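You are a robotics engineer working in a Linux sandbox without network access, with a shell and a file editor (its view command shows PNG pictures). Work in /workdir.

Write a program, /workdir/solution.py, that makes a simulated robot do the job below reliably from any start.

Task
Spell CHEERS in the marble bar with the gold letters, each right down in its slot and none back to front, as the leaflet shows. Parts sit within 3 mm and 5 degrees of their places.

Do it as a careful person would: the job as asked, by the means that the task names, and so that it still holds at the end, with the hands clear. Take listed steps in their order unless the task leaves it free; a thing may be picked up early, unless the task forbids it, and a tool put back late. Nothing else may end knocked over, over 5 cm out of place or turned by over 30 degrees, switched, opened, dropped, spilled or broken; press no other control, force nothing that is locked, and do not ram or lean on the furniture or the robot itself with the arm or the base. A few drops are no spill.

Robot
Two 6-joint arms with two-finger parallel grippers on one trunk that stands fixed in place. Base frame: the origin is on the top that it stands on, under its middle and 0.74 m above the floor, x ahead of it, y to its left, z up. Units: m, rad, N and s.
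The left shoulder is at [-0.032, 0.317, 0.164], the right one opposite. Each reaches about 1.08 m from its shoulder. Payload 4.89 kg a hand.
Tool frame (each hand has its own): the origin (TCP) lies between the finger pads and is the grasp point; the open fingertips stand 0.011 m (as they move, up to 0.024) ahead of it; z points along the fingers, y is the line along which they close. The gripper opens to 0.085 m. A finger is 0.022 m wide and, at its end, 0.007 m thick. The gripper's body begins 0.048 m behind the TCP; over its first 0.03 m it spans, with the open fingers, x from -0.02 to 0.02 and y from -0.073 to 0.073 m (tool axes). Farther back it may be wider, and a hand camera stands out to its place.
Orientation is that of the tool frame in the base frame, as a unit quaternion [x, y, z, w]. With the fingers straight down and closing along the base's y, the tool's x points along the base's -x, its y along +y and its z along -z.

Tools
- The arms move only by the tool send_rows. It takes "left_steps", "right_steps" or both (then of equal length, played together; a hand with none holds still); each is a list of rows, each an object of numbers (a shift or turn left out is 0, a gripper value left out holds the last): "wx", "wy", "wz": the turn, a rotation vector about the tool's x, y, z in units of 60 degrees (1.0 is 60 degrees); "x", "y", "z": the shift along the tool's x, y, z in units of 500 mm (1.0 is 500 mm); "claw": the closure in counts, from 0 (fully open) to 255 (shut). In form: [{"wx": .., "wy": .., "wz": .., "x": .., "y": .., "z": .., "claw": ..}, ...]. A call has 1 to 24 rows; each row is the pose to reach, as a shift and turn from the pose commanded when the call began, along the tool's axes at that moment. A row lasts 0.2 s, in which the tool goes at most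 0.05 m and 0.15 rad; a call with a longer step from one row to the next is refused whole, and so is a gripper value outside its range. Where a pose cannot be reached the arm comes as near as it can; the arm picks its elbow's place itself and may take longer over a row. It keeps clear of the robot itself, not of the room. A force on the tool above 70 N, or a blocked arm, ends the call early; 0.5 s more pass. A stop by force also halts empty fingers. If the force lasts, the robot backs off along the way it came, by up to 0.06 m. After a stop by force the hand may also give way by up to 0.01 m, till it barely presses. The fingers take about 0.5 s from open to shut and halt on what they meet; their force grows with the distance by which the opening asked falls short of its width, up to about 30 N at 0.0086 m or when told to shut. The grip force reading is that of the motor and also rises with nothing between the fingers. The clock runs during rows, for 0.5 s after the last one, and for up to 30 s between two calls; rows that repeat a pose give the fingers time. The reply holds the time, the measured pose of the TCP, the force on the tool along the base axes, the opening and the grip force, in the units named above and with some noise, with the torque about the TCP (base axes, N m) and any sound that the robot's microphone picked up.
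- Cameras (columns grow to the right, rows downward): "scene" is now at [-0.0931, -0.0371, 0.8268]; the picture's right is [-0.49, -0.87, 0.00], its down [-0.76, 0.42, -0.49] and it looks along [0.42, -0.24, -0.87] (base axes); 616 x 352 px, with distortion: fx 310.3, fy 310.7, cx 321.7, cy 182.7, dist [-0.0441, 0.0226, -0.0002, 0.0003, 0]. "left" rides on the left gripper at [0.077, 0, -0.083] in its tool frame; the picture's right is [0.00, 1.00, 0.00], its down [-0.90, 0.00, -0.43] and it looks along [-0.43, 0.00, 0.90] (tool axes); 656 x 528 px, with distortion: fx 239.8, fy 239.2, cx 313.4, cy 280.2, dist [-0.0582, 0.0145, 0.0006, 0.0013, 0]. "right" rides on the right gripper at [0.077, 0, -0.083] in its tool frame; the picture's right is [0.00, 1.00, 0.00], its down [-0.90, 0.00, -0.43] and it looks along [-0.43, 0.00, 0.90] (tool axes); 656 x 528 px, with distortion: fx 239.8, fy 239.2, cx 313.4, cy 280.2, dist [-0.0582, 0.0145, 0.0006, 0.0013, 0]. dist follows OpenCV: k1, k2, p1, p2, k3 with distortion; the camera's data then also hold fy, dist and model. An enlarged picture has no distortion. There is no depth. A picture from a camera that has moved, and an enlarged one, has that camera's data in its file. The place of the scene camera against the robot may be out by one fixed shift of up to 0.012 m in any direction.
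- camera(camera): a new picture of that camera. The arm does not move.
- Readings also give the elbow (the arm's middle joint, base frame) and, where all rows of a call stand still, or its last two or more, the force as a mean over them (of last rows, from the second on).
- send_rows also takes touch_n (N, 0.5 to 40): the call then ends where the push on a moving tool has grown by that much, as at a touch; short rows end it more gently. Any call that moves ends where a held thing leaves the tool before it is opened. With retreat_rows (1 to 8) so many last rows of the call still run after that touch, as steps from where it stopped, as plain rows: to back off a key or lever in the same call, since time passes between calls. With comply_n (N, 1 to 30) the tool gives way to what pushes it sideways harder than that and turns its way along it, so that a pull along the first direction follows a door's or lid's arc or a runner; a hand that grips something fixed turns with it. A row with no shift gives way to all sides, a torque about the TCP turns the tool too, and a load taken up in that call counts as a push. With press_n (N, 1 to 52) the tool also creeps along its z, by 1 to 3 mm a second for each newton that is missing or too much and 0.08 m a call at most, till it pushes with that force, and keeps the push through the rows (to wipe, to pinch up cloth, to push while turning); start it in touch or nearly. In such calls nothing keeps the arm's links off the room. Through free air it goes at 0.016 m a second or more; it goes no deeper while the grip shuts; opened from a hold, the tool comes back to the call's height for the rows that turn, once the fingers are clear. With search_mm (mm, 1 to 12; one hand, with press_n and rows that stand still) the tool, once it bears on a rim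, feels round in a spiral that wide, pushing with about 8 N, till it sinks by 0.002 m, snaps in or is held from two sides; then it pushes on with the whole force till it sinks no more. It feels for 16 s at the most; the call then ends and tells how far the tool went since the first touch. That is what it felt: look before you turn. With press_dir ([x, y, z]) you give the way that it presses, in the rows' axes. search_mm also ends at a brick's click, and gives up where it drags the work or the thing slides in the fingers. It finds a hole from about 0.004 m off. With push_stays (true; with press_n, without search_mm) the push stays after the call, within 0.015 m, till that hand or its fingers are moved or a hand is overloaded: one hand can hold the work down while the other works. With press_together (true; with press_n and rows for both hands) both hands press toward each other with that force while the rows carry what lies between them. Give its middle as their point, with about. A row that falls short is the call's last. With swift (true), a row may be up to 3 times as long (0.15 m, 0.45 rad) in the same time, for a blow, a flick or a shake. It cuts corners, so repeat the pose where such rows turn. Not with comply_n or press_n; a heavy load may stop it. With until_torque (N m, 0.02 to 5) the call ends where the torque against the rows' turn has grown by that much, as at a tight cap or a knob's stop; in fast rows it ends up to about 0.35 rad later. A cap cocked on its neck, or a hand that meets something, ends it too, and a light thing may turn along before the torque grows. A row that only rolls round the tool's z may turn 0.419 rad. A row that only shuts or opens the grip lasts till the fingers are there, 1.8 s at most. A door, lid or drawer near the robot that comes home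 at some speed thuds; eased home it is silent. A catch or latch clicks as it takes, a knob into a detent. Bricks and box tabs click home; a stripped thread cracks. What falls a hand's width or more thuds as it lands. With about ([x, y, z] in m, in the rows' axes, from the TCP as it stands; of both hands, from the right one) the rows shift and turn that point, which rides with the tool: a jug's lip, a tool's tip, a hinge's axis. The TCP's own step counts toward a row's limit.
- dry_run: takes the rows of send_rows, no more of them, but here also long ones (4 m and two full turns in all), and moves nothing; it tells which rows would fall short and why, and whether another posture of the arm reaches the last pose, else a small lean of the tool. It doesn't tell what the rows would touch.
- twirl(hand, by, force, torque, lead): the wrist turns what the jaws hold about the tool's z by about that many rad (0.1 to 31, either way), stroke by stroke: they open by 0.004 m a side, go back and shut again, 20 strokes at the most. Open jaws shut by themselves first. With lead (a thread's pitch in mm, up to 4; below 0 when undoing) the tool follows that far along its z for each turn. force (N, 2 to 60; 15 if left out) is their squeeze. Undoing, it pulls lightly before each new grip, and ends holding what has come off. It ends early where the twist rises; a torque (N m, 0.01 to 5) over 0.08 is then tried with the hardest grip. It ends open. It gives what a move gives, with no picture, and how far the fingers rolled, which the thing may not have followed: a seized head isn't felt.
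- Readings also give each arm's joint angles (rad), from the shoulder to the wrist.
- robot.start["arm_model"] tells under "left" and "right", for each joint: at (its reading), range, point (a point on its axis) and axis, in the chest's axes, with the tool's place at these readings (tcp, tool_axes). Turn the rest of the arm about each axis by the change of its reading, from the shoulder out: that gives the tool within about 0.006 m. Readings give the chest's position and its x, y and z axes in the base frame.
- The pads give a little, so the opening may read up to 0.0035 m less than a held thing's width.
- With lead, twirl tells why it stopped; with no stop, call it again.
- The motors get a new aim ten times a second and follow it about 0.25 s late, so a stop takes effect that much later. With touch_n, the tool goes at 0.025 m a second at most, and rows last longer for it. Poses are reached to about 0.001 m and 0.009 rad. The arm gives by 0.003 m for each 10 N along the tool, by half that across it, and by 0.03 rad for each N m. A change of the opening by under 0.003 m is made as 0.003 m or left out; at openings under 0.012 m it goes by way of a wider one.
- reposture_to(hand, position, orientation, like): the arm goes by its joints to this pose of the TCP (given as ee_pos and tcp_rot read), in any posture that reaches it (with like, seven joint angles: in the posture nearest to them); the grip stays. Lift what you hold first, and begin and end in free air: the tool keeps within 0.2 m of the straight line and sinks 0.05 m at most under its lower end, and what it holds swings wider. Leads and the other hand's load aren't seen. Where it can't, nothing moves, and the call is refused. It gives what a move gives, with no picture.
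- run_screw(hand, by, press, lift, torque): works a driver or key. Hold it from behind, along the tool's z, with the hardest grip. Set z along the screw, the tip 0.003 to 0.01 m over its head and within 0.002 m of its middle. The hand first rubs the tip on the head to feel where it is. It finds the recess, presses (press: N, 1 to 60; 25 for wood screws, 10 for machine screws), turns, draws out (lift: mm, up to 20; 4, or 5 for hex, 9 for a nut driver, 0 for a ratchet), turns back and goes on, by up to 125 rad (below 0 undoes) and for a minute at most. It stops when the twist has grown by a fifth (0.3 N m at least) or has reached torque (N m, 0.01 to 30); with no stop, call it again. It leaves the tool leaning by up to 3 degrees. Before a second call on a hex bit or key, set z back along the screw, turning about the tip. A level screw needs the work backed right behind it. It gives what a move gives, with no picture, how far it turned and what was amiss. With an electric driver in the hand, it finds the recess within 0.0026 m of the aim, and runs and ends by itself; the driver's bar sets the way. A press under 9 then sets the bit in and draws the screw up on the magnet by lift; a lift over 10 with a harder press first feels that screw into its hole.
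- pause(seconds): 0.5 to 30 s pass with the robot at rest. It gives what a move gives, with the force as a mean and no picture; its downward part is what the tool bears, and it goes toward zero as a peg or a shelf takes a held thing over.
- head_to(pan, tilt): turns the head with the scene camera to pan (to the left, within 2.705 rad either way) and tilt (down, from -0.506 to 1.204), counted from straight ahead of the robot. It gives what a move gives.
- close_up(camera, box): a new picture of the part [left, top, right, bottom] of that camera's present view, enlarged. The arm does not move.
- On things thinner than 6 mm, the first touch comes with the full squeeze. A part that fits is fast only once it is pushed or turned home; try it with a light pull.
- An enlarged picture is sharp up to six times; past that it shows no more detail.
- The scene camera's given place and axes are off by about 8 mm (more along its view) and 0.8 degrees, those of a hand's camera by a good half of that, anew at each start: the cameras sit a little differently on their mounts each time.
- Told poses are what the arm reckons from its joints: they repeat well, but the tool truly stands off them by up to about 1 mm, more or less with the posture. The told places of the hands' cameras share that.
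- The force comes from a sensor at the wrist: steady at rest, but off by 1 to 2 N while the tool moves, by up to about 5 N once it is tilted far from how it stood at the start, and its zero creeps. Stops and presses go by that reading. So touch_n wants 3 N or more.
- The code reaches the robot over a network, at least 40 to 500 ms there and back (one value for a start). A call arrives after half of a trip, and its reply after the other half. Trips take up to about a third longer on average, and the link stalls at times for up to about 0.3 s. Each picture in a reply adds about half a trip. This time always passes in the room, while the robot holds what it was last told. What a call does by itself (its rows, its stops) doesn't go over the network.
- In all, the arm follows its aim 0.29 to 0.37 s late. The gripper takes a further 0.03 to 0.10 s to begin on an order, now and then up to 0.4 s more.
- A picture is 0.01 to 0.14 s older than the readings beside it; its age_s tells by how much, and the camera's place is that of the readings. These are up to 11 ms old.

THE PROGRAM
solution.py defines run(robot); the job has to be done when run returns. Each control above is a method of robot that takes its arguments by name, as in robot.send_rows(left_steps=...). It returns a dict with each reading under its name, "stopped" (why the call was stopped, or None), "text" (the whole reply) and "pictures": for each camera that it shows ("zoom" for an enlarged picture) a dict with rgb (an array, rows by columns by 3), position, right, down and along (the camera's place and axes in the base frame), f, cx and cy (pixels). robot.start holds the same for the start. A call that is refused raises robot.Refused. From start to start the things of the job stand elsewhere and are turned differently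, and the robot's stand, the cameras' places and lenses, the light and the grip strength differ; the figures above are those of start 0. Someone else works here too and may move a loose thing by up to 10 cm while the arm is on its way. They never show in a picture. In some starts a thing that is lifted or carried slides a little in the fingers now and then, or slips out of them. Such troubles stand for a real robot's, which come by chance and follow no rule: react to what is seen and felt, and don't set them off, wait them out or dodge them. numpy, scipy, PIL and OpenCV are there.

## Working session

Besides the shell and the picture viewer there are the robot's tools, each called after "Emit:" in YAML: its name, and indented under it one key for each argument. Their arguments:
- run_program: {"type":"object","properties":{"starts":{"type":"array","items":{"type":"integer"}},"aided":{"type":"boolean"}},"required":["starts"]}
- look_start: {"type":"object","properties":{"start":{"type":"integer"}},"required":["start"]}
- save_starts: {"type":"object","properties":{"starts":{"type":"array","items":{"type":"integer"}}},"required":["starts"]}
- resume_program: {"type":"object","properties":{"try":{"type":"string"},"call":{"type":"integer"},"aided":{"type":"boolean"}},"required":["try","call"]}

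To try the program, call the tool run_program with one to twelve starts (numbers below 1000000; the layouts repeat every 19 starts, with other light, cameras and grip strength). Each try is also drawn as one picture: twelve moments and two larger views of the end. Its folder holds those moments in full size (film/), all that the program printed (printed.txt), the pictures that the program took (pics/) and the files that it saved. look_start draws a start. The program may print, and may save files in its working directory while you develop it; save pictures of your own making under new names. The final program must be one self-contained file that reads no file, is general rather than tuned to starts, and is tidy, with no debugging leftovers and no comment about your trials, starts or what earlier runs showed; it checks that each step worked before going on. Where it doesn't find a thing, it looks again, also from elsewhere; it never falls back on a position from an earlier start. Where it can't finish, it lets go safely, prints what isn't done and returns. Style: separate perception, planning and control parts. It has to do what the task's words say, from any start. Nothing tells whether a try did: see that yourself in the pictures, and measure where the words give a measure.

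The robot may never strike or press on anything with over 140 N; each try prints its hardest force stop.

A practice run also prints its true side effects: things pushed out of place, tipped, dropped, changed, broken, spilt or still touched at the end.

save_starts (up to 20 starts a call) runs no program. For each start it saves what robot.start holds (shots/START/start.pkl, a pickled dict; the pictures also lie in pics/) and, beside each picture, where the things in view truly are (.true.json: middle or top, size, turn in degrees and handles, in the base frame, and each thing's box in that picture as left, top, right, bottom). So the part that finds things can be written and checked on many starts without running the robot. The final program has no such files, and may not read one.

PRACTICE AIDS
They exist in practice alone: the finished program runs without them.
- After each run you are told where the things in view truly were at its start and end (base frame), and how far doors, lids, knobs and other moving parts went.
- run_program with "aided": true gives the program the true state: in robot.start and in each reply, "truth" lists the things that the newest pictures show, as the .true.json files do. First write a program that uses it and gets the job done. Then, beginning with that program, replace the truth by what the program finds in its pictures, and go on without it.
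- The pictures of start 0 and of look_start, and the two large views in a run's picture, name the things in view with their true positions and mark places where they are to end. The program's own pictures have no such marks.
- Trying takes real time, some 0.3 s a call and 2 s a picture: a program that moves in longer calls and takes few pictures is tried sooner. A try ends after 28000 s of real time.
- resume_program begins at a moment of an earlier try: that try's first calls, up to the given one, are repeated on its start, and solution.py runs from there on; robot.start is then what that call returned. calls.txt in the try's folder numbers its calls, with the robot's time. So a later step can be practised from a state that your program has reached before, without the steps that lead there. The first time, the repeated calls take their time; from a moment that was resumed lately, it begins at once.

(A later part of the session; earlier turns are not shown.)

```bash
cd /workdir && ls && ls parts dev runs && cat build.sh && wc -l parts/*.py && cat parts/00_head.py parts/10_shapes.py
```

```text
__pycache__
build.sh
dev
m1.png
m2.png
parts
pics
runs
shots
solution.py
start0
truth.py
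dev:
base.py
calib0.py
cam.py
col.py
ed.py
lib.py
mont.py
t1.py
t2.py
t3.py
t4.py
t5.py
t6.py
t7.py
wrap.py
x1.py
x2.py
x3.py
x4.py
x5.py

parts:
00_head.py
10_shapes.py
20_perception.py
30_planning.py
40_control.py

runs:
002_start1
003_start17
004_start12
005_start16
006_start16
007_start0
007_start16
007_start2
007_start3
007_start5
007_start6
008_start6
009_start6
010_start6
011_start6
#!/bin/bash
# ./build.sh [extra dev files]  -> solution.py ; no args = final
cd /workdir; cat parts/*.py "$@" > solution.py; python3 -m py_compile solution.py && wc -l solution.py
  111 parts/00_head.py
  121 parts/10_shapes.py
  346 parts/20_perception.py
  308 parts/30_planning.py
  440 parts/40_control.py
 1326 total
"""Spell CHEERS in the marble bar with the gold letters.

The file has five parts: geometry, the shapes of the things, perception,
planning and control.  Lengths are in metres, angles in radians, and a pose
is a 4 x 4 matrix in the base frame unless its name says otherwise.
"""
import functools
import itertools

import cv2
import numpy as np
from scipy.optimize import least_squares
from scipy.spatial.distance import cdist
from scipy.spatial.transform import Rotation

WORD = "CHEERS"


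class Trouble(Exception):
    """A step did not work; the text says why."""


# ======================================================================
# Geometry
# ======================================================================

UP = np.array([0.0, 0.0, 1.0])


def pose(rotation=None, position=(0, 0, 0)):
    matrix = np.eye(4)
    if rotation is not None:
        matrix[:3, :3] = rotation
    matrix[:3, 3] = position
    return matrix


def turn(vector):
    return cv2.Rodrigues(np.asarray(vector, float))[0]


def rot_x(angle):
    return turn([angle, 0, 0])


def rot_y(angle):
    return turn([0, angle, 0])


def rot_z(angle):
    return turn([0, 0, angle])


def shift(x=0.0, y=0.0, z=0.0):
    return pose(None, (x, y, z))


def nudge(six):
    """The pose made of a shift (three numbers) and a rotation vector (three more)."""
    return pose(turn(six[3:6]), six[:3])


def inverse(matrix):
    return pose(matrix[:3, :3].T, -matrix[:3, :3].T @ matrix[:3, 3])


def apply(matrix, points):
    return np.asarray(points, float) @ matrix[:3, :3].T + matrix[:3, 3]


def unit(vector):
    return np.asarray(vector, float) / np.linalg.norm(vector)


def heading(matrix):
    return np.arctan2(matrix[1, 0], matrix[0, 0])


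def wrap(angle):
    return (angle + np.pi) % (2 * np.pi) - np.pi


def rotation_between(first, second):
    return Rotation.from_matrix(first[:3, :3].T @ second[:3, :3]).as_rotvec()


def gap(first, second):
    """Distance and angle between two poses."""
    return (np.linalg.norm(first[:3, 3] - second[:3, 3]),
            np.linalg.norm(rotation_between(first, second)))


def at_height(matrix, height):
    return shift(z=height - matrix[2, 3]) @ matrix


def steps_between(start, end, length, angle):
    """Evenly spaced poses after start, up to end."""
    vector = rotation_between(start, end)
    travel = end[:3, 3] - start[:3, 3]
    count = int(np.ceil(max(np.linalg.norm(travel) / length, np.linalg.norm(vector) / angle, 1e-6)))
    return [pose(start[:3, :3] @ turn(vector * k / count), start[:3, 3] + travel * k / count)
            for k in range(1, count + 1)]


def steps_along(start, waypoints, length, angle):
    steps = []
    for waypoint in waypoints:
        steps += steps_between(steps[-1] if steps else start, waypoint, length, angle)
    return steps



# ======================================================================
# Shapes of the things
# ======================================================================
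# A letter's frame has its origin under the middle of the foot, x in the
# reading direction and z up.  The bar's frame has its origin in the middle
# of its top, x in the reading direction and z up.

THICKNESS = 0.014
STROKE = 0.012
LETTER_HEIGHT = 0.079
FOOT_HALF, FOOT_HEIGHT = 0.028, 0.007
TAB_HALF, TAB_LENGTH, TAB_CHAMFER = 0.012, 0.018, 0.002

BAR_SIZE = np.array([0.41, 0.07, 0.028])
SLOT_SIZE = np.array([0.025, 0.015])
SLOT_PITCH, SLOT_BEVEL = 0.066, 0.001
SLOT_PLACES = (np.arange(len(WORD)) - (len(WORD) - 1) / 2) * SLOT_PITCH

RACK_HEIGHT, RACK_WIDTH = 0.024, 0.044


def arc(x, z, half_width, half_height, start, end):
    angles = np.radians(np.linspace(start, end, 40))
    return list(zip(x + half_width * np.cos(angles), z + half_height * np.sin(angles)))


STEM = [(-0.02, 0.005), (-0.02, 0.079)]
GLYPHS = {  # The middle lines of the strokes.  O and T are the set's spare letters.
    "C": [arc(0.002, 0.042, 0.022, 0.031, 45, 315)],
    "H": [STEM, [(0.02, 0.005), (0.02, 0.079)], [(-0.02, 0.042), (0.02, 0.042)]],
    "E": [STEM, [(-0.02, 0.011), (0.024, 0.011)], [(-0.02, 0.042), (0.016, 0.042)],
          [(-0.02, 0.073), (0.024, 0.073)]],
    "R": [STEM, [(-0.02, 0.073)] + arc(0.002, 0.056, 0.017, 0.017, 90, -90) + [(-0.02, 0.039)],
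          [(0.0, 0.039), (0.0195, 0.005)]],
    "S": [arc(0, 0.0575, 0.019, 0.0155, 20, 270) + arc(0, 0.0265, 0.02, 0.0155, 90, -160)[1:]],
    "O": [arc(0, 0.042, 0.02, 0.031, 0, 370)],
    "T": [[(0, 0.005), (0, 0.079)], [(-0.025, 0.073), (0.025, 0.073)]],
}


class Shape:
    """A letter's body: its glyph, foot and tab, drawn out to the thickness."""

    GRID = 0.0001
    CORNER = np.array([-0.06, -0.05])

    def __init__(self, name):
        self.name = name
        drawing = self._draw(GLYPHS[name])
        contours = cv2.findContours(drawing, cv2.RETR_LIST, cv2.CHAIN_APPROX_NONE)[0]
        self.rings = [cv2.approxPolyDP(contour, 1.5, True)[:, 0] * self.GRID + self.CORNER
                      for contour in contours if len(contour) > 50]
        self.field = self.GRID * (cv2.distanceTransform(1 - drawing, cv2.DIST_L2, 5)
                                  - cv2.distanceTransform(drawing, cv2.DIST_L2, 5))
        self.symmetric = (drawing[:, 1:] != drawing[:, :0:-1]).sum() < 0.02 * drawing.sum()
        # The outline's corners on the front and on the back, and which corner follows which.
        self.corners = np.array([np.insert(np.vstack(self.rings), 1, y, axis=1)
                                 for y in (-THICKNESS / 2, THICKNESS / 2)])
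        self.ring_ends = np.cumsum([len(ring) for ring in self.rings])
        self.following = np.concatenate([np.roll(np.arange(end - len(ring), end), -1)
                                         for ring, end in zip(self.rings, self.ring_ends)])
        self.edge_points, self.edge_directions = self._edges()
        self.skin = self.edge_points[::5]

    def _draw(self, strokes):
        drawing = np.zeros((1600, 1200), np.uint8)
        side = [(TAB_HALF - TAB_CHAMFER, -TAB_LENGTH), (TAB_HALF, TAB_CHAMFER - TAB_LENGTH),
                (TAB_HALF, 0), (FOOT_HALF, 0), (FOOT_HALF, FOOT_HEIGHT)]
        patches = [np.array(side + [(-x, z) for x, z in side[::-1]])]
        for line in map(np.array, strokes):
            along = np.diff(line, axis=0)
            along /= np.linalg.norm(along, axis=1)[:, None]
            along = np.vstack([along[:1], along]) + np.vstack([along, along[-1:]])
            across = along[:, ::-1] * [1, -1] / np.linalg.norm(along, axis=1)[:, None] * STROKE / 2
            patches += [np.vstack([(line + across)[k:k + 2], (line - across)[k:k + 2][::-1]])
                        for k in range(len(line) - 1)]
        for patch in patches:
            cv2.fillPoly(drawing, [np.rint((patch - self.CORNER) / self.GRID).astype(np.int32)], 1)
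        return drawing

    def _edges(self):
        """Points along every edge of the body, and the edge's direction at each."""
        points, directions = [], []
        for ring in self.rings:
            for start, end in zip(ring, np.roll(ring, -1, axis=0)):
                count = max(1, round(np.linalg.norm(end - start) / 0.002))
                (dx, dz) = unit(end - start)
                for x, z in start + np.outer((np.arange(count) + 0.5) / count, end - start):
                    points += [(x, y, z) for y in (-THICKNESS / 2, THICKNESS / 2)]
                    directions += [(dx, 0, dz)] * 2
                points += [(start[0], y, start[1]) for y in np.linspace(-0.3, 0.3, 4) * THICKNESS]
                directions += [(0, 1, 0)] * 4
        return np.array(points), np.array(directions, float)

    def distance(self, points):
        """How far points, given in the letter's frame, are outside its body."""
        cell = (points[:, ::2] - self.CORNER) / self.GRID
        inside = np.clip(cell, 0, np.array(self.field.shape[::-1]) - 1).astype(int)
        flat = self.field[inside[:, 1], inside[:, 0]] + np.abs(cell - inside).max(axis=1) * self.GRID
        return np.maximum(flat, np.abs(points[:, 1]) - THICKNESS / 2)


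SHAPES = {name: Shape(name) for name in GLYPHS}


class Letter:
    """One of the gold letters, and where it was last seen."""

    def __init__(self, shape, place):
        self.shape = shape
        self.pose = place

    @property
    def middle(self):
        return apply(self.pose, (0, 0, 0.035))


def slot_pose(bar, index):
    return bar @ shift(x=SLOT_PLACES[index])
```

```bash
cd /workdir && cat parts/20_perception.py
```

```text
# ======================================================================
# Perception
# ======================================================================

class Camera:
    """What has been learnt about one hand's camera."""

    def __init__(self, picture):
        pixels = picture["rgb"].reshape(-1, 3).astype(np.float32)
        pixels = pixels[(pixels.mean(axis=1) > 70) & (pixels.max(axis=1) < 240)]
        self.cast = np.median(pixels / pixels.mean(axis=1)[:, None], axis=0)
        self.mount_error = np.eye(4)
        self.calibrated = False


class View:
    """A picture, the place from which it was taken, and its colours."""

    def __init__(self, picture, camera):
        self.camera = camera
        left, _, right = np.linalg.svd(np.column_stack([picture[key] for key in ("right", "down", "along")]))
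        self.told_pose = pose(left @ right, picture["position"])
        self.focal = np.array([picture["f"], picture.get("fy", picture["f"])], float)
        self.centre = np.array([picture["cx"], picture["cy"]], float)
        self.distortion = np.array(picture.get("dist", np.zeros(5)), float)
        self.size = np.array(picture["rgb"].shape[1::-1])

        colours = cv2.GaussianBlur(picture["rgb"].astype(np.float32), (0, 0), 0.6) / camera.cast
        red, green, blue = cv2.split(colours)
        self.grey = colours.mean(axis=2)
        self.yellow = green - blue
        self.saturation = self.yellow / (green + blue + 20)
        hue = self.yellow / np.maximum(red - blue, 1)
        self.gold = np.clip((hue - 0.56) / 0.06, 0, 1) * np.clip((self.saturation - 0.22) / 0.1, 0, 1)
        sheen = np.clip((hue - 0.55) / 0.04, 0, 1) * np.clip((self.saturation - 0.03) / 0.03, 0, 1)
        other = (1 - np.maximum(self.gold, sheen)) * np.clip((self.grey - 35) / 25, 0, 1)
        # +1 speaks for a letter and -1 against; pale sheen says little, and black like the fingers nothing.
        self.evidence = np.maximum(self.gold, 0.4 * sheen) - other

    @property
    def pose(self):
        return self.told_pose @ self.camera.mount_error

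    def project(self, points, place=None):
        local = apply(inverse(self.pose if place is None else place), points)
        x, y = np.moveaxis(local[..., :2] / np.maximum(local[..., 2:], 0.01), -1, 0)
        k1, k2, p1, p2, _ = self.distortion
        square = x * x + y * y
        gain = 1 + square * (k1 + square * k2)
        bent = np.stack([x * gain + 2 * p1 * x * y + p2 * (square + 2 * x * x),
                         y * gain + 2 * p2 * x * y + p1 * (square + 2 * y * y)], axis=-1)
        return np.clip(bent * self.focal + self.centre, -3000, 3000)

    def rays(self, pixels):
        lens = np.array([[self.focal[0], 0, self.centre[0]], [0, self.focal[1], self.centre[1]], [0, 0, 1]])
        flat = cv2.undistortPoints(np.asarray(pixels, float).reshape(-1, 1, 2), lens, self.distortion)[:, 0]
        rays = np.insert(flat, 2, 1, axis=1) @ self.pose[:3, :3].T
        return rays / np.linalg.norm(rays, axis=1)[:, None]

    def onto_level(self, pixels, height):
        """Where the rays through these pixels meet a level plane."""
        rays = self.rays(pixels)
        return self.pose[:3, 3] + rays * (height - self.pose[2, 3]) / np.minimum(rays[:, 2:], -0.01)

    def discount(self, balls, radius):
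        """Let nothing speak against a letter where these balls may hide it."""
        grid = np.stack(np.meshgrid(np.arange(2, self.size[0], 4), np.arange(2, self.size[1], 4)), axis=-1)
        offsets = balls - self.pose[:3, 3]
        hidden = self.rays(grid) @ offsets.T > np.sqrt(np.maximum((offsets ** 2).sum(axis=1) - radius ** 2, 0))
        hidden = cv2.resize(hidden.any(axis=1).reshape(grid.shape[:2]).astype(np.uint8), tuple(map(int, self.size)))
        self.evidence = np.where(hidden, self.gold, self.evidence)

    def edge_normals(self, points, directions):
        """The pixels of points on edges, and the unit normals of those edges in the picture."""
        pixels = self.project(points)
        normals = (self.project(points + 1e-4 * directions) - pixels)[:, ::-1] * [1, -1]
        return pixels, normals / (np.linalg.norm(normals, axis=1)[:, None] + 1e-12)


def sample(image, pixels, outside=np.nan):
    """The image's values at an array (rows, columns, 2) of pixels."""
    return cv2.remap(image, pixels.astype(np.float32), None, cv2.INTER_LINEAR, borderValue=outside)


def steepest_rise(image, pixels, normals, reach):
    """The places near the pixels where the image rises most along the normals, and by how much."""
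    offsets = np.arange(-reach - 2, reach + 2.01, 0.25)
    profiles = sample(image, pixels[:, None] + offsets[:, None] * normals[:, None])
    rises = np.nan_to_num(profiles[:, 8:] - profiles[:, :-8])
    offsets = offsets[4:-4]
    strength = rises.max(axis=1)
    near_peak = np.abs(offsets - offsets[rises.argmax(axis=1), None]) < 2
    weights = np.clip(rises - strength[:, None] / 2, 1e-9, None) * near_peak
    return pixels + normals * (weights @ offsets / weights.sum(axis=1))[:, None], strength


# ---------------------------------------------------------------- the bar

def slot_marks(view):
    """The black oblongs of a slot's size in pale surroundings: their middles and headings."""
    around = cv2.morphologyEx(view.grey, cv2.MORPH_CLOSE, np.ones((41, 41), np.uint8))
    dark = ((view.grey < 0.4 * around) & (around > 80)).astype(np.uint8)
    marks = []
    for contour in cv2.findContours(dark, cv2.RETR_LIST, cv2.CHAIN_APPROX_NONE)[0]:
        if len(contour) < 12:
            continue
        outline = view.onto_level(contour, BAR_SIZE[2])[:, :2].astype(np.float32)
        middle, (length, width), angle = cv2.minAreaRect(outline)
        if length < width:
            length, width, angle = width, length, angle + 90
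        if not (0.017 < length < 0.031 and 0.008 < width < 0.02):
            continue
        place = pose(rot_z(np.radians(angle)), (*middle, BAR_SIZE[2]))
        ring = view.project(apply(place, [[(x, y, 0) for x in (-0.015, 0, 0.015) for y in (-0.014, 0.014)]]))
        if np.median(sample(view.saturation, ring)) < 0.1 and np.median(sample(view.grey, ring)) > 80:
            marks.append((place[:3, 3], np.radians(angle)))
    return marks


def bar_guesses(views, free):
    """Rough poses of the bar that put a mark on each of its free slots, the likeliest first."""
    marks = [mark for view in views for mark in slot_marks(view)]
    middles = np.array([middle for middle, _ in marks])
    guesses = []
    for (first, angle), (last, _) in itertools.product(marks, marks if len(free) > 1 else marks[:1]):
        if len(free) > 1:
            angle = np.arctan2(last[1] - first[1], last[0] - first[0])
        if np.sin(angle) > 0:  # The word reads from the robot's left to its right.
            angle += np.pi
        bar = pose(rot_z(angle), first) @ shift(x=-SLOT_PLACES[free[0]])
        error = max(np.linalg.norm(middles - slot_pose(bar, index)[:3, 3], axis=1).min() for index in free)
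        if error < 0.01:
            guesses.append((error, bar))
    return [bar for _, bar in sorted(guesses, key=lambda guess: guess[0])]


def slot_rims(free):
    """Points round these slots in the bar's frame, and the rim's direction at each."""
    points, directions = [], []
    for index, side in itertools.product(free, (-1, 1)):
        for share in np.linspace(-0.33, 0.33, 5):
            points += [(SLOT_PLACES[index] + share * SLOT_SIZE[0], side * SLOT_SIZE[1] / 2, -SLOT_BEVEL),
                       (SLOT_PLACES[index] + side * SLOT_SIZE[0] / 2, share * SLOT_SIZE[1], -SLOT_BEVEL)]
            directions += [(side, 0, 0), (0, -side, 0)]
    return np.array(points), np.array(directions, float)


def fit_bar(views, bar, free, calibrate=False):
    """Fit the bar to the rims of its free slots; with calibrate, the camera's mount too.

    Returns the bar's pose and, for each free slot, the share of its rim that fits.
    """
    camera = views[0].camera
    points, directions = slot_rims(free)
    count = 10 if calibrate else 4
    mount = np.r_[camera.mount_error[:3, 3], rotation_between(np.eye(4), camera.mount_error)]

    def placed(values):
        return bar @ pose(rot_z(values[2]), (values[0], values[1], 0))

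    def misses(values, sightings):
        error = nudge(values[4:]) if calibrate else camera.mount_error
        rim = apply(placed(values), points)
        return np.array([((view.project(rim, view.told_pose @ error) - found) * normals).sum(axis=1) + values[3]
                         for view, (found, normals, _) in zip(views, sightings)])

    def residuals(values, sightings):
        used = np.array([clear for _, _, clear in sightings])
        spread = np.array([0.02, 0.02, 0.05, 0.5] + [0.004] * 3 + [0.008] * 3)[:count]
        return np.r_[misses(values, sightings)[used] / 0.3, values / spread]

    values = np.r_[np.zeros(4), mount][:count]
    for reach in (7, 4, 2, 2):
        sightings = []
        for view in views:
            pixels, normals = view.edge_normals(apply(placed(values), points), directions @ placed(values)[:3, :3].T)
            found, strength = steepest_rise(view.grey, pixels, normals, reach)
            inside = sample(view.grey, (found - 2.5 * normals)[None])[0]
            sightings.append((found, normals, (strength > 30) & (inside < strength)))
        values = least_squares(residuals, values, args=(sightings,), loss="cauchy", x_scale="jac").x
        if calibrate:
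            camera.mount_error = nudge(values[4:])
    good = (np.abs(misses(values, sightings)) < 1) & np.array([clear for _, _, clear in sightings])
    return placed(values), dict(zip(free, good.reshape(len(views), len(free), -1).mean(axis=2).max(axis=0)))


def find_bar(views, free):
    """The bar's pose, if the views show all of its free slots."""
    for guess in bar_guesses(views, free)[:8]:
        bar, seen = fit_bar(views, guess, free)
        if np.mean(list(seen.values())) > 0.5:
            return bar
    return None


# ------------------------------------------------------------ the letters

def silhouette(view, shape, place, floor, scale=1):
    """A mask of what the letter shows above the floor, and the pixel of the mask's corner."""
    corners = apply(place, shape.corners)
    corners[..., 2] = np.maximum(corners[..., 2], floor)
    pixels = view.project(corners)
    low = np.clip(pixels.min(axis=(0, 1)) - 3, 0, view.size - 1).astype(int)
    high = np.clip(pixels.max(axis=(0, 1)) + 4, 1, view.size).astype(int)
    mask = np.zeros((high - low)[::-1] * scale, np.uint8)
    front, back = np.rint((pixels - low) * scale * 16).astype(np.int32)
    for face in (front, back):
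        cv2.fillPoly(mask, np.split(face, shape.ring_ends[:-1]), 1, shift=4)
    for wall in np.stack([front, front[shape.following], back[shape.following], back], axis=1):
        cv2.fillConvexPoly(mask, wall, 1, shift=4)
    return mask, low


def overlap(views, shape, place, floor=-1.0):
    """The evidence for the letter at this place: in all, and as a share of the most it could be."""
    total = area = 0.0
    for view in views:
        mask, (left, top) = silhouette(view, shape, place, floor)
        values = view.evidence[top:top + mask.shape[0], left:left + mask.shape[1]][mask > 0]
        pixel_area = (np.linalg.norm(view.pose[:3, 3] - place[:3, 3]) / view.focal[0]) ** 2
        total += values.sum()
        area += np.abs(values).sum()
    return total, total / max(area, 30.0)


def outline_sightings(view, shape, place, floor, reach):
    """Points of the letter's silhouette, where gold ends near each, and the outward normals."""
    points = apply(place, shape.edge_points)
    pixels, normals = view.edge_normals(points, shape.edge_directions @ place[:3, :3].T)
    mask, low = silhouette(view, shape, place, floor, scale=3)
    ahead, behind = sample(mask, np.stack([pixels + 0.7 * normals - low, pixels - 0.7 * normals - low]) * 3, 0)
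    normals *= np.where(behind, 1, -1)[:, None]
    found, strength = steepest_rise(view.yellow, pixels, -normals, reach)
    inside, outside = sample(view.evidence, np.stack([found - 2 * normals, found + 2.5 * normals]), 0)
    clear = (ahead != behind) & (points[:, 2] > floor - 0.001) & (strength > 8) & (inside > 0.2) & (outside < 0.45)
    return shape.edge_points[clear], found[clear], normals[clear]


def fit_letter(views, shape, guess, spread, floor=-1.0, reaches=(0.005, 0.003, 0.0015, 0.001)):
    """Fit the letter's silhouette to the gold in the views.

    spread says how far off the guess may be: along and round the letter's three axes.
    """
    spread = np.asarray(spread, float)
    scales = [view.focal[0] / np.linalg.norm(view.pose[:3, 3] - apply(guess, (0, 0, 0.04))) for view in views]

    def placed(values):
        return guess @ shift(z=0.04) @ nudge(values[:6] * spread) @ shift(z=-0.04)

    def residuals(values, sightings):
        place = placed(values)
        misses = [(((view.project(apply(place, points)) - found) * normals).sum(axis=1) / scale + values[6] * 2e-4)
                  / (0.0002 + 0.2 / scale) for view, scale, (points, found, normals) in zip(views, scales, sightings)]
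        return np.concatenate(misses + [values] * 2)

    values = np.zeros(7)  # The last one is how much wider than life gold looks.
    for reach in reaches:
        sightings = [outline_sightings(view, shape, placed(values), floor, max(2, reach * scale))
                     for view, scale in zip(views, scales)]
        values = least_squares(residuals, values, args=(sightings,), loss="soft_l1", max_nfev=12).x
    return placed(values)


STANDING = (0.004, 0.004, 0.001, 0.02, 0.02, 0.03)


def recognise(views, place):
    """The letter that stands near this place, facing either way, and how sure that is (0 to 1)."""
    floor = place[2, 3]
    trials = []
    for shape, facing in itertools.product(SHAPES.values(), (0, np.pi)):
        if facing and shape.symmetric:
            continue
        starts = [place @ pose(rot_z(facing), (x, 0, 0)) for x in np.linspace(-0.006, 0.006, 7)]
        scores = [overlap(views, shape, start, floor)[0] for start in starts]
        trials.append((max(scores), shape, starts[np.argmax(scores)]))
    fits = []
    for _, shape, start in sorted(trials, key=lambda trial: -trial[0])[:4]:
        fitted = fit_letter(views, shape, start, STANDING, floor)
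        fits.append((*overlap(views, shape, fitted, floor), Letter(shape, fitted)))
    (total, share, letter), (runner_up, _, _) = sorted(fits, key=lambda fit: -fit[0])[:2]
    return letter, share, 1 - runner_up / max(total, 1.0)


def gold_in_all(views, points):
    """For an array (rows, columns, 3) of points: do at least two views show gold, and none deny it?"""
    evidence = np.array([sample(view.evidence, view.project(points), 0) for view in views])
    return ((evidence > 0.5).sum(axis=0) >= 2) & (evidence.min(axis=0) > -0.5)


def find_row(views):
    """The row of standing letters: the pose of its middle on the rack, and its length."""
    x, y = np.meshgrid(np.arange(0.0, 0.7, 0.002), np.arange(-0.9, 0.9, 0.002))
    upright = np.logical_and.reduce([gold_in_all(views, np.stack([x, y, np.full_like(x, RACK_HEIGHT + z)], axis=-1))
                                     for z in (FOOT_HEIGHT, LETTER_HEIGHT - STROKE / 2)])
    spots = np.column_stack([x[upright], y[upright]]).astype(np.float32)
    if len(spots) < 200:
        return None
    dx, dy, x, y = cv2.fitLine(spots, cv2.DIST_WELSCH, 0.004, 1e-4, 1e-3).ravel()
    row = pose(rot_z(np.arctan2(dy, dx) + (np.pi if dy > 0 else 0)), (x, y, RACK_HEIGHT))
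    along, across, _ = apply(inverse(row), np.insert(spots, 2, 0, axis=1)).T
    first, last = np.percentile(along[np.abs(across) < 0.01], (0.3, 99.7))
    return row @ shift(x=(first + last) / 2), last - first


def letter_places(views, row, length):
    """The places along the row where a gold foot stands on the rack, with a gap at either end."""
    along = np.arange(-length / 2 - 0.1, length / 2 + 0.1, 0.002)
    foot = np.linspace(-FOOT_HALF, FOOT_HALF, 29)
    gaps = np.outer((-1, 1), FOOT_HALF + np.linspace(0.002, 0.014, 7)).ravel()

    def mean_evidence(offsets):
        x = along[:, None] + offsets
        points = apply(row, np.stack([x, np.full_like(x, -THICKNESS / 2), np.full_like(x, FOOT_HEIGHT)], axis=-1))
        evidence = np.array([sample(view.evidence, view.project(points), 0) for view in views])
        return (evidence.sum(axis=0) / np.maximum(np.abs(evidence).sum(axis=0), 0.5)).mean(axis=1)

    gold = mean_evidence(foot)
    score = np.where(gold > 0.3, gold - mean_evidence(gaps), 0)
    places = []
    while score.max() > 0.5:
        places.append(along[score.argmax()])
        score[np.abs(along - places[-1]) < 2 * FOOT_HALF] = 0
    return [row @ shift(x=x) for x in sorted(places)]


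IN_HAND = (0.004, 0.001, 0.004, 0.004, 0.08, 0.004)


def find_in_hand(view, shape, tool, expected):
    """The held letter's pose in the tool's frame, which may have slid from the expected one."""
    def fitted(start):
        place = fit_letter([view], shape, start, IN_HAND)
        return (*overlap([view], shape, place), place)

    pivot = inverse(expected)[:3, 3]
    slides = [tool @ expected @ pose(rot_y(angle), pivot) @ shift(*(np.array([x, 0, z]) - pivot))
              for angle in np.radians(np.arange(-30, 31, 6))
              for x in np.arange(-0.018, 0.019, 0.006) for z in np.arange(-0.042, 0.01, 0.006)]
    slides.sort(key=lambda start: -overlap([view], shape, start)[0])
    fits = [fitted(start) for start in [tool @ expected] + slides[:3]]
    best = max(fits, key=lambda fit: fit[0])
    _, share, place = fits[0] if fits[0][0] > 0.985 * best[0] else best
    return inverse(tool) @ place, share
```

```bash
cd /workdir && cat parts/30_planning.py
```

```text
# ======================================================================
# Planning
# ======================================================================

DOWN = np.diag([-1.0, 1.0, -1.0])
CAMERA_MOUNT = np.array([0.077, 0.0, -0.083])
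WIDEST = 0.085
HEADROOM = 0.28        # Nothing on the table is taller.
BASE_RADIUS = 0.095    # What the hands leave free round an arm's base.
LIMB_RADIUS = 0.06
JOINT_MARGIN = 0.14
LANE = 0.14            # The wanted distance between the bar's slots and the rack's letters.


class Chain:
    """An arm's kinematics, from the robot's own description of it."""

    def __init__(self, model, chest, parking):
        self.used = [k for k, axis in enumerate(model["axis"]) if np.any(axis)]
        self.axes = np.array([unit(chest[:3, :3] @ model["axis"][k]) for k in self.used])
        self.points = apply(chest, np.array(model["point"])[self.used])
        self.rest = np.array(model["at"])[self.used]
        self.limits = np.array(model["range"])[self.used] + [JOINT_MARGIN, -JOINT_MARGIN]
        left, _, right = np.linalg.svd(np.array(model["tool_axes"]).T)
        self.tool = chest @ pose(left @ right, model["tcp"])
        self.base = self.points[0] * [1, 1, 0]
        self.parked = self.forward(self.facing(parking))[0]
        self.parked_limbs = self.limbs(self.facing(parking))

    def forward(self, joints):
        """The tool's pose, and each joint's point and axis."""
        carried, points, axes = np.eye(4), [], []
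        for point, axis, angle in zip(self.points, self.axes, joints - self.rest):
            points.append(apply(carried, point))
            axes.append(carried[:3, :3] @ axis)
            rotation = turn(axis * angle)
            carried = carried @ pose(rotation, point - rotation @ point)
        return carried @ self.tool, np.array(points), np.array(axes)

    def solve(self, goal, near=None):
        """The joint angles for a pose, next to given ones or else with the elbow up; None if out of reach."""
        joints = self._seed(goal) if near is None else near.copy()
        for _ in range(25):
            tool, points, axes = self.forward(joints)
            error = np.r_[goal[:3, 3] - tool[:3, 3], tool[:3, :3] @ rotation_between(tool, goal)]
            if np.abs(error).max() < 2e-4:
                if near is None:
                    joints[-1] = wrap(joints[-1])
                within = np.all((joints > self.limits[:, 0]) & (joints < self.limits[:, 1]))
                return joints if within and joints[4] > 0.3 else None
            jacobian = np.hstack([np.cross(axes, tool[:3, 3] - points), axes])
            step = np.linalg.solve(jacobian @ jacobian.T + 1e-5 * np.eye(6), jacobian @ error)
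            joints += step / max(1, np.abs(step).max() / 0.4)
        return None

    def _seed(self, goal):
        joints = self.facing(0.0)
        wrist, wanted = (apply(place, (0, 0, -0.24)) - self.base for place in (self.forward(joints)[0], goal))
        aside = np.arcsin(np.clip(wrist[1] / np.hypot(*wanted[:2]), -0.9, 0.9))
        joints = self.facing(np.arctan2(wanted[1], wanted[0]) - aside)
        across = self.forward(joints)[0][:3, :3].T @ goal[:3, :3]
        roll = np.arctan2(across[1, 0] - across[0, 1], across[0, 0] + across[1, 1])
        joints[-1] += roll * np.sign(self.axes[-1] @ self.tool[:3, 2])
        return joints

    def facing(self, azimuth):
        """A folded posture with the fingers down, well above the table, that faces this way."""
        return np.array([azimuth * self.axes[0, 2], -0.2, 1.6, 1.4, np.pi / 2, 0.0])

    def limbs(self, joints):
        """The middles of balls that fill the arm: from the shoulder to the wrist."""
        tool, points, _ = self.forward(joints)
        aside = points[1] - points[0]
        corners = np.vstack([points[0] + 0.4 * aside, points[0] + 1.15 * aside, points[1], points[2] + aside,
                             points[2:5], apply(tool, [(0, 0, -0.242), (0, 0, -0.17)])])
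        return np.vstack([np.linspace(start, end, count + 1)[1:] for start, end, count
                          in zip(corners, corners[1:], (3, 1, 9, 3, 9, 3, 3, 2))])

    def column(self):
        """The middles of balls that fill the arm's base."""
        return self.base + np.outer(np.linspace(0, 0.19, 6), UP)


def fingertip(opening):
    """How far the fingertips stand ahead of the TCP."""
    return 0.024 - 0.013 * (max(opening - 0.01, 0) / 0.075) ** 2


def box_points(low, high, spacing):
    sides = [np.linspace(a, b, int(np.ceil((b - a) / spacing)) + 1) for a, b in zip(low, high)]
    return np.array(list(itertools.product(*sides)))


@functools.lru_cache(maxsize=64)
def hand_points(opening):
    """Points that fill the gripper and its camera, in the tool's frame."""
    tip, inner = fingertip(opening), opening / 2
    finger = np.vstack([box_points((-0.011, inner, tip - 0.006), (0.011, inner + 0.007, tip), 0.006),
                        box_points((-0.011, inner, tip - 0.042), (0.011, inner + 0.012, tip - 0.008), 0.007),
                        box_points((-0.0135, inner, tip - 0.06), (0.0135, inner + 0.031, tip - 0.042), 0.01),
                        box_points((-0.0195, 0.03, -0.092), (0.0195, 0.068, -0.052), 0.014)])
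    return np.vstack([finger, finger * [1, -1, 1],
                      box_points((-0.02, -0.03, -0.075), (0.02, 0.03, -0.05), 0.014),
                      box_points((-0.04, -0.036, -0.13), (0.04, 0.036, -0.075), 0.02),
                      box_points((-0.054, -0.019, -0.122), (-0.04, 0.019, -0.082), 0.014),
                      box_points((0.045, -0.02, -0.118), (0.097, 0.02, -0.081), 0.014)])


def block(frame, low, high):
    """A box as its six bounding planes."""
    normals = np.vstack([frame[:3, :3].T, -frame[:3, :3].T])
    return np.column_stack([normals, -normals @ frame[:3, 3] - np.r_[high, np.negative(low)]])


def letter_block(place):
    return block(place, (-FOOT_HALF, -THICKNESS / 2, -TAB_LENGTH), (FOOT_HALF, THICKNESS / 2, LETTER_HEIGHT))


class Scene:
    """What has been seen on the table."""

    def __init__(self, chains):
        self.chains = chains
        self.bar = None
        self.row, self.row_length = None, 0.0
        self.letters = []
        self.spelt = []  # The letters that sit in the bar.

    @property
    def free(self):
        return list(range(len(self.spelt), len(WORD)))

    def rack_block(self):
        half = np.array([self.row_length / 2 + 0.02, RACK_WIDTH / 2])
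        return block(self.row, (*-half, -1), (*half, 0))

    def bar_block(self):
        return block(self.bar, (*-BAR_SIZE[:2] / 2, -1), (*BAR_SIZE[:2] / 2, 0))

    def surroundings(self):
        """The hands go low only between the robot and the rack; the rest is taken to be in use."""
        far, top = 2.0, HEADROOM - RACK_HEIGHT
        behind = block(self.row, (-far, 0, -1), (far, far, top))
        behind[4] = block(self.row @ pose(rot_x(-0.34), (0, 0.035, 0)), (-far, 0, -far), (far, far, far))[4]
        end = self.row_length / 2 + 0.165
        return [behind, block(self.row, (-far, 0.35, -1), (far, far, far)),
                block(self.row, (-far, -0.125, -1), (-end, far, 0.16 - RACK_HEIGHT))]

    def room(self, without=None, with_bar=True):
        if self.row is None:
            return Room([], self.chains, floor=HEADROOM)
        blocks = self.surroundings() + [self.rack_block()]
        if not self.letters:
            half = np.array([self.row_length / 2, THICKNESS / 2])
            blocks.append(block(self.row, (*-half, 0), (*half, LETTER_HEIGHT)))
        if with_bar:
            blocks.append(self.bar_block())
        blocks += [letter_block(letter.pose) for letter in self.letters if letter is not without]
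        return Room(blocks, self.chains)


class Room:
    """The things that a hand keeps off."""

    def __init__(self, blocks, chains, floor=0.0):
        self.planes = np.reshape(blocks, (-1, 6, 4)).transpose(1, 0, 2)
        self.chains = chains
        self.floor = floor

    def distance(self, points):
        beyond = self.planes[..., :3] @ points.T + self.planes[..., 3:]
        return (np.linalg.norm(np.maximum(beyond, 0), axis=0) + np.minimum(beyond.max(axis=0), 0)).min(initial=1.0)

    def base_distance(self, points):
        return min(np.maximum(np.linalg.norm(points[:, :2] - chain.base[:2], axis=1) - BASE_RADIUS,
                              points[:, 2] - 0.26).min() for chain in self.chains)

    def idle_limbs(self, chain):
        return np.vstack([other.parked_limbs for other in self.chains if other is not chain])

    def clearance(self, chain, tool, joints, opening, load=None):
        """The least distance of the hand, its load and the arm from the things; -1 if they meet the robot."""
        points = hand_points(round(opening, 3))
        points = apply(tool, points if load is None else np.vstack([points, load]))
        limbs, idle = chain.limbs(joints), self.idle_limbs(chain)
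        if (self.base_distance(points) < 0 or cdist(limbs, idle).min() < 2 * LIMB_RADIUS + 0.01
                or cdist(points[::3], np.vstack([limbs[:10], idle])).min() < LIMB_RADIUS + 0.01):
            return -1.0
        return min(self.distance(points), points[:, 2].min() - self.floor,
                   self.distance(limbs) - LIMB_RADIUS, limbs[13:, 2].min() - LIMB_RADIUS - self.floor)

    def in_sight(self, chain, tool, points):
        """Whether the robot's body leaves the hand's camera a free view of these points."""
        body = np.vstack([chain.limbs(chain.solve(tool))[:25], self.idle_limbs(chain)]
                         + [other.column() for other in self.chains])
        lines = np.linspace(apply(tool, CAMERA_MOUNT)[None], points, 20).reshape(-1, 3)
        return cdist(lines, body).min() > LIMB_RADIUS + 0.012

    def least_clearance(self, chain, path, opening, load=None, joints=None, enough=-1.0):
        """The least clearance along a path of close poses; -1 where the arm cannot follow it."""
        least = np.inf
        for tool in path:
            joints = chain.solve(tool, joints)
            if joints is None:
                return -1.0
            least = min(least, self.clearance(chain, tool, joints, opening, load))
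            if least <= enough:
                break
        return least


def routes(room, chain, start, joints, goal, opening, load=None, margin=0.015):
    """Lists of waypoints to the goal that keep clear of the room, the lowest first."""
    goal_joints = chain.solve(goal)
    if goal_joints is None:
        return
    margin = min(margin, room.clearance(chain, goal, goal_joints, opening, load))
    if margin < 0:
        return
    margin = min(margin, room.clearance(chain, start, joints, opening, load)) - 0.001
    higher = max(start[2, 3], goal[2, 3])
    for height, arced in itertools.product((0, higher, *(higher + np.array([0.03, 0.07, 0.13, 0.22]))), (False, True)):
        ends = [at_height(end, max(height, end[2, 3])) for end in (start, goal)]
        first, last = chain.solve(ends[0], joints), chain.solve(ends[1], goal_joints)
        if first is None or last is None:
            continue
        # The joints say which way round the hand turns.
        shares = np.linspace(0, 1, 2 + int(np.abs(last - first).max() / 0.4))[1:-1]
        sweep = [chain.forward(first + share * (last - first))[0] for share in shares]
        if not arced:
            for tool, share in zip(sweep, shares):
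                tool[:3, 3] = ends[0][:3, 3] + share * (ends[1][:3, 3] - ends[0][:3, 3])
        waypoints = [ends[0], *sweep, ends[1], goal]
        path = steps_along(start, waypoints, 0.02, 0.15)
        if room.least_clearance(chain, path, opening, load, joints, enough=margin) > margin:
            yield waypoints


def viewpoint(target, distance, yaw, lean=0.0, azimuth=0.0):
    """The tool's pose whose camera has the target straight ahead, with the fingers leaning towards an azimuth."""
    rotation = turn(-lean * rot_z(azimuth)[:, 1]) @ rot_z(yaw) @ DOWN
    return pose(rotation, target - rotation @ (CAMERA_MOUNT + distance * UP))


def face_viewpoints(place, height=0.04):
    """Viewpoints on the faces of what stands at a place, the squarest first."""
    target = apply(place, (0, 0, height))
    normal = heading(place) + np.pi / 2
    sides = sorted(itertools.product(np.arange(-1.0, 1.1, 0.25), (0.65, 0.85, 1.05), (0, np.pi)),
                   key=lambda side: side[2] - np.cos(side[0]) * np.sin(min(side[1], 0.85)))
    for (swing, lean, back), distance in itertools.product(sides, (0.27, 0.36)):
        azimuth = normal + swing + back
        yield viewpoint(target, distance, azimuth, lean, azimuth)


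def face_grips(shape):
    """Poses of the tool in a letter's frame that pinch its faces from above."""
    pad = box_points((-0.011, 0, 0.034), (0.011, 0, 0.071), 0.002)
    x = max(np.linspace(-0.012, 0.012, 5),
            key=lambda x: (shape.distance(pad + (x, 0, 0)) < 0).mean() * (1 - abs(x) / 0.03))
    return [pose(rot_y(lean) @ rot_z(yaw) @ DOWN, (x, 0, 0.056))
            for lean in (0, 0.3, -0.3) for yaw in (np.pi, 0)]


def bar_goal(scene):
    """Where the bar lies well: along the rack, with room beside it and its last slot clear of the right arm."""
    goal = at_height(scene.row @ shift(y=-LANE), BAR_SIZE[2])
    along, across, _ = apply(inverse(goal), scene.chains[-1].base)
    return goal @ shift(x=along - np.sqrt(max(0.19 ** 2 - across ** 2, 0)) - SLOT_PLACES[-1])


def bar_lies_well(scene):
    slots = np.array([slot_pose(scene.bar, index)[:3, 3] for index in scene.free])
    along, across, _ = apply(inverse(scene.row), slots).T
    last = apply(inverse(bar_goal(scene)), slots[-1])[0] - SLOT_PLACES[-1]
    return np.all(np.abs(across + LANE) < 0.03) and abs(last) < 0.015


def dragged(bar, index, targets):
    """The bar's poses as one of its slots is drawn through these points and the rest trails."""
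    trail = 0.3 * np.sign(-SLOT_PLACES[index])
    poses = [bar]
    for step in steps_along(pose(None, slot_pose(bar, index)[:3, 3]), [pose(None, t) for t in targets], 0.01, 1):
        held = slot_pose(poses[-1], index)
        aside = apply(inverse(held), step[:3, 3])[1]
        poses.append(pose(rot_z(heading(held) - aside / trail), step[:3, 3]) @ shift(x=-SLOT_PLACES[index]))
    return poses


def bar_drags(scene):
    """Ways to slide the bar towards its goal, the best first: a grip in its frame, and its poses."""
    goal = bar_goal(scene)
    outline = box_points((*-BAR_SIZE[:2] / 2, -0.01), (*BAR_SIZE[:2] / 2, -0.01), 0.02)
    rack = Room([scene.rack_block()], scene.chains)
    wall = (SLOT_SIZE[1] + BAR_SIZE[1]) / 4
    drags = []
    for index, straight in itertools.product(scene.free, (0, 0.3, 0.6, 0.9)):
        start, end = slot_pose(scene.bar, index)[:3, 3], slot_pose(goal, index)[:3, 3]
        poses = dragged(scene.bar, index, [start + straight * goal[:3, 0] * (goal[:3, 0] @ (end - start)), end])
        points = np.vstack([apply(place, outline) for place in poses[1:]])
        room = min(rack.distance(points), rack.base_distance(points) + 0.015, 0.005)
        miss = max(gap(slot_pose(poses[-1], k), slot_pose(goal, k))[0] for k in (0, -1))
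        drags.append((miss - 10 * room - 0.3 * abs(SLOT_PLACES[index]), index, poses))
    for _, index, poses in sorted(drags, key=lambda drag: drag[0]):
        for yaw in (np.pi, 0):
            yield pose(rot_z(yaw) @ DOWN, (SLOT_PLACES[index], -wall, fingertip(0.033) - 0.007)), poses
```

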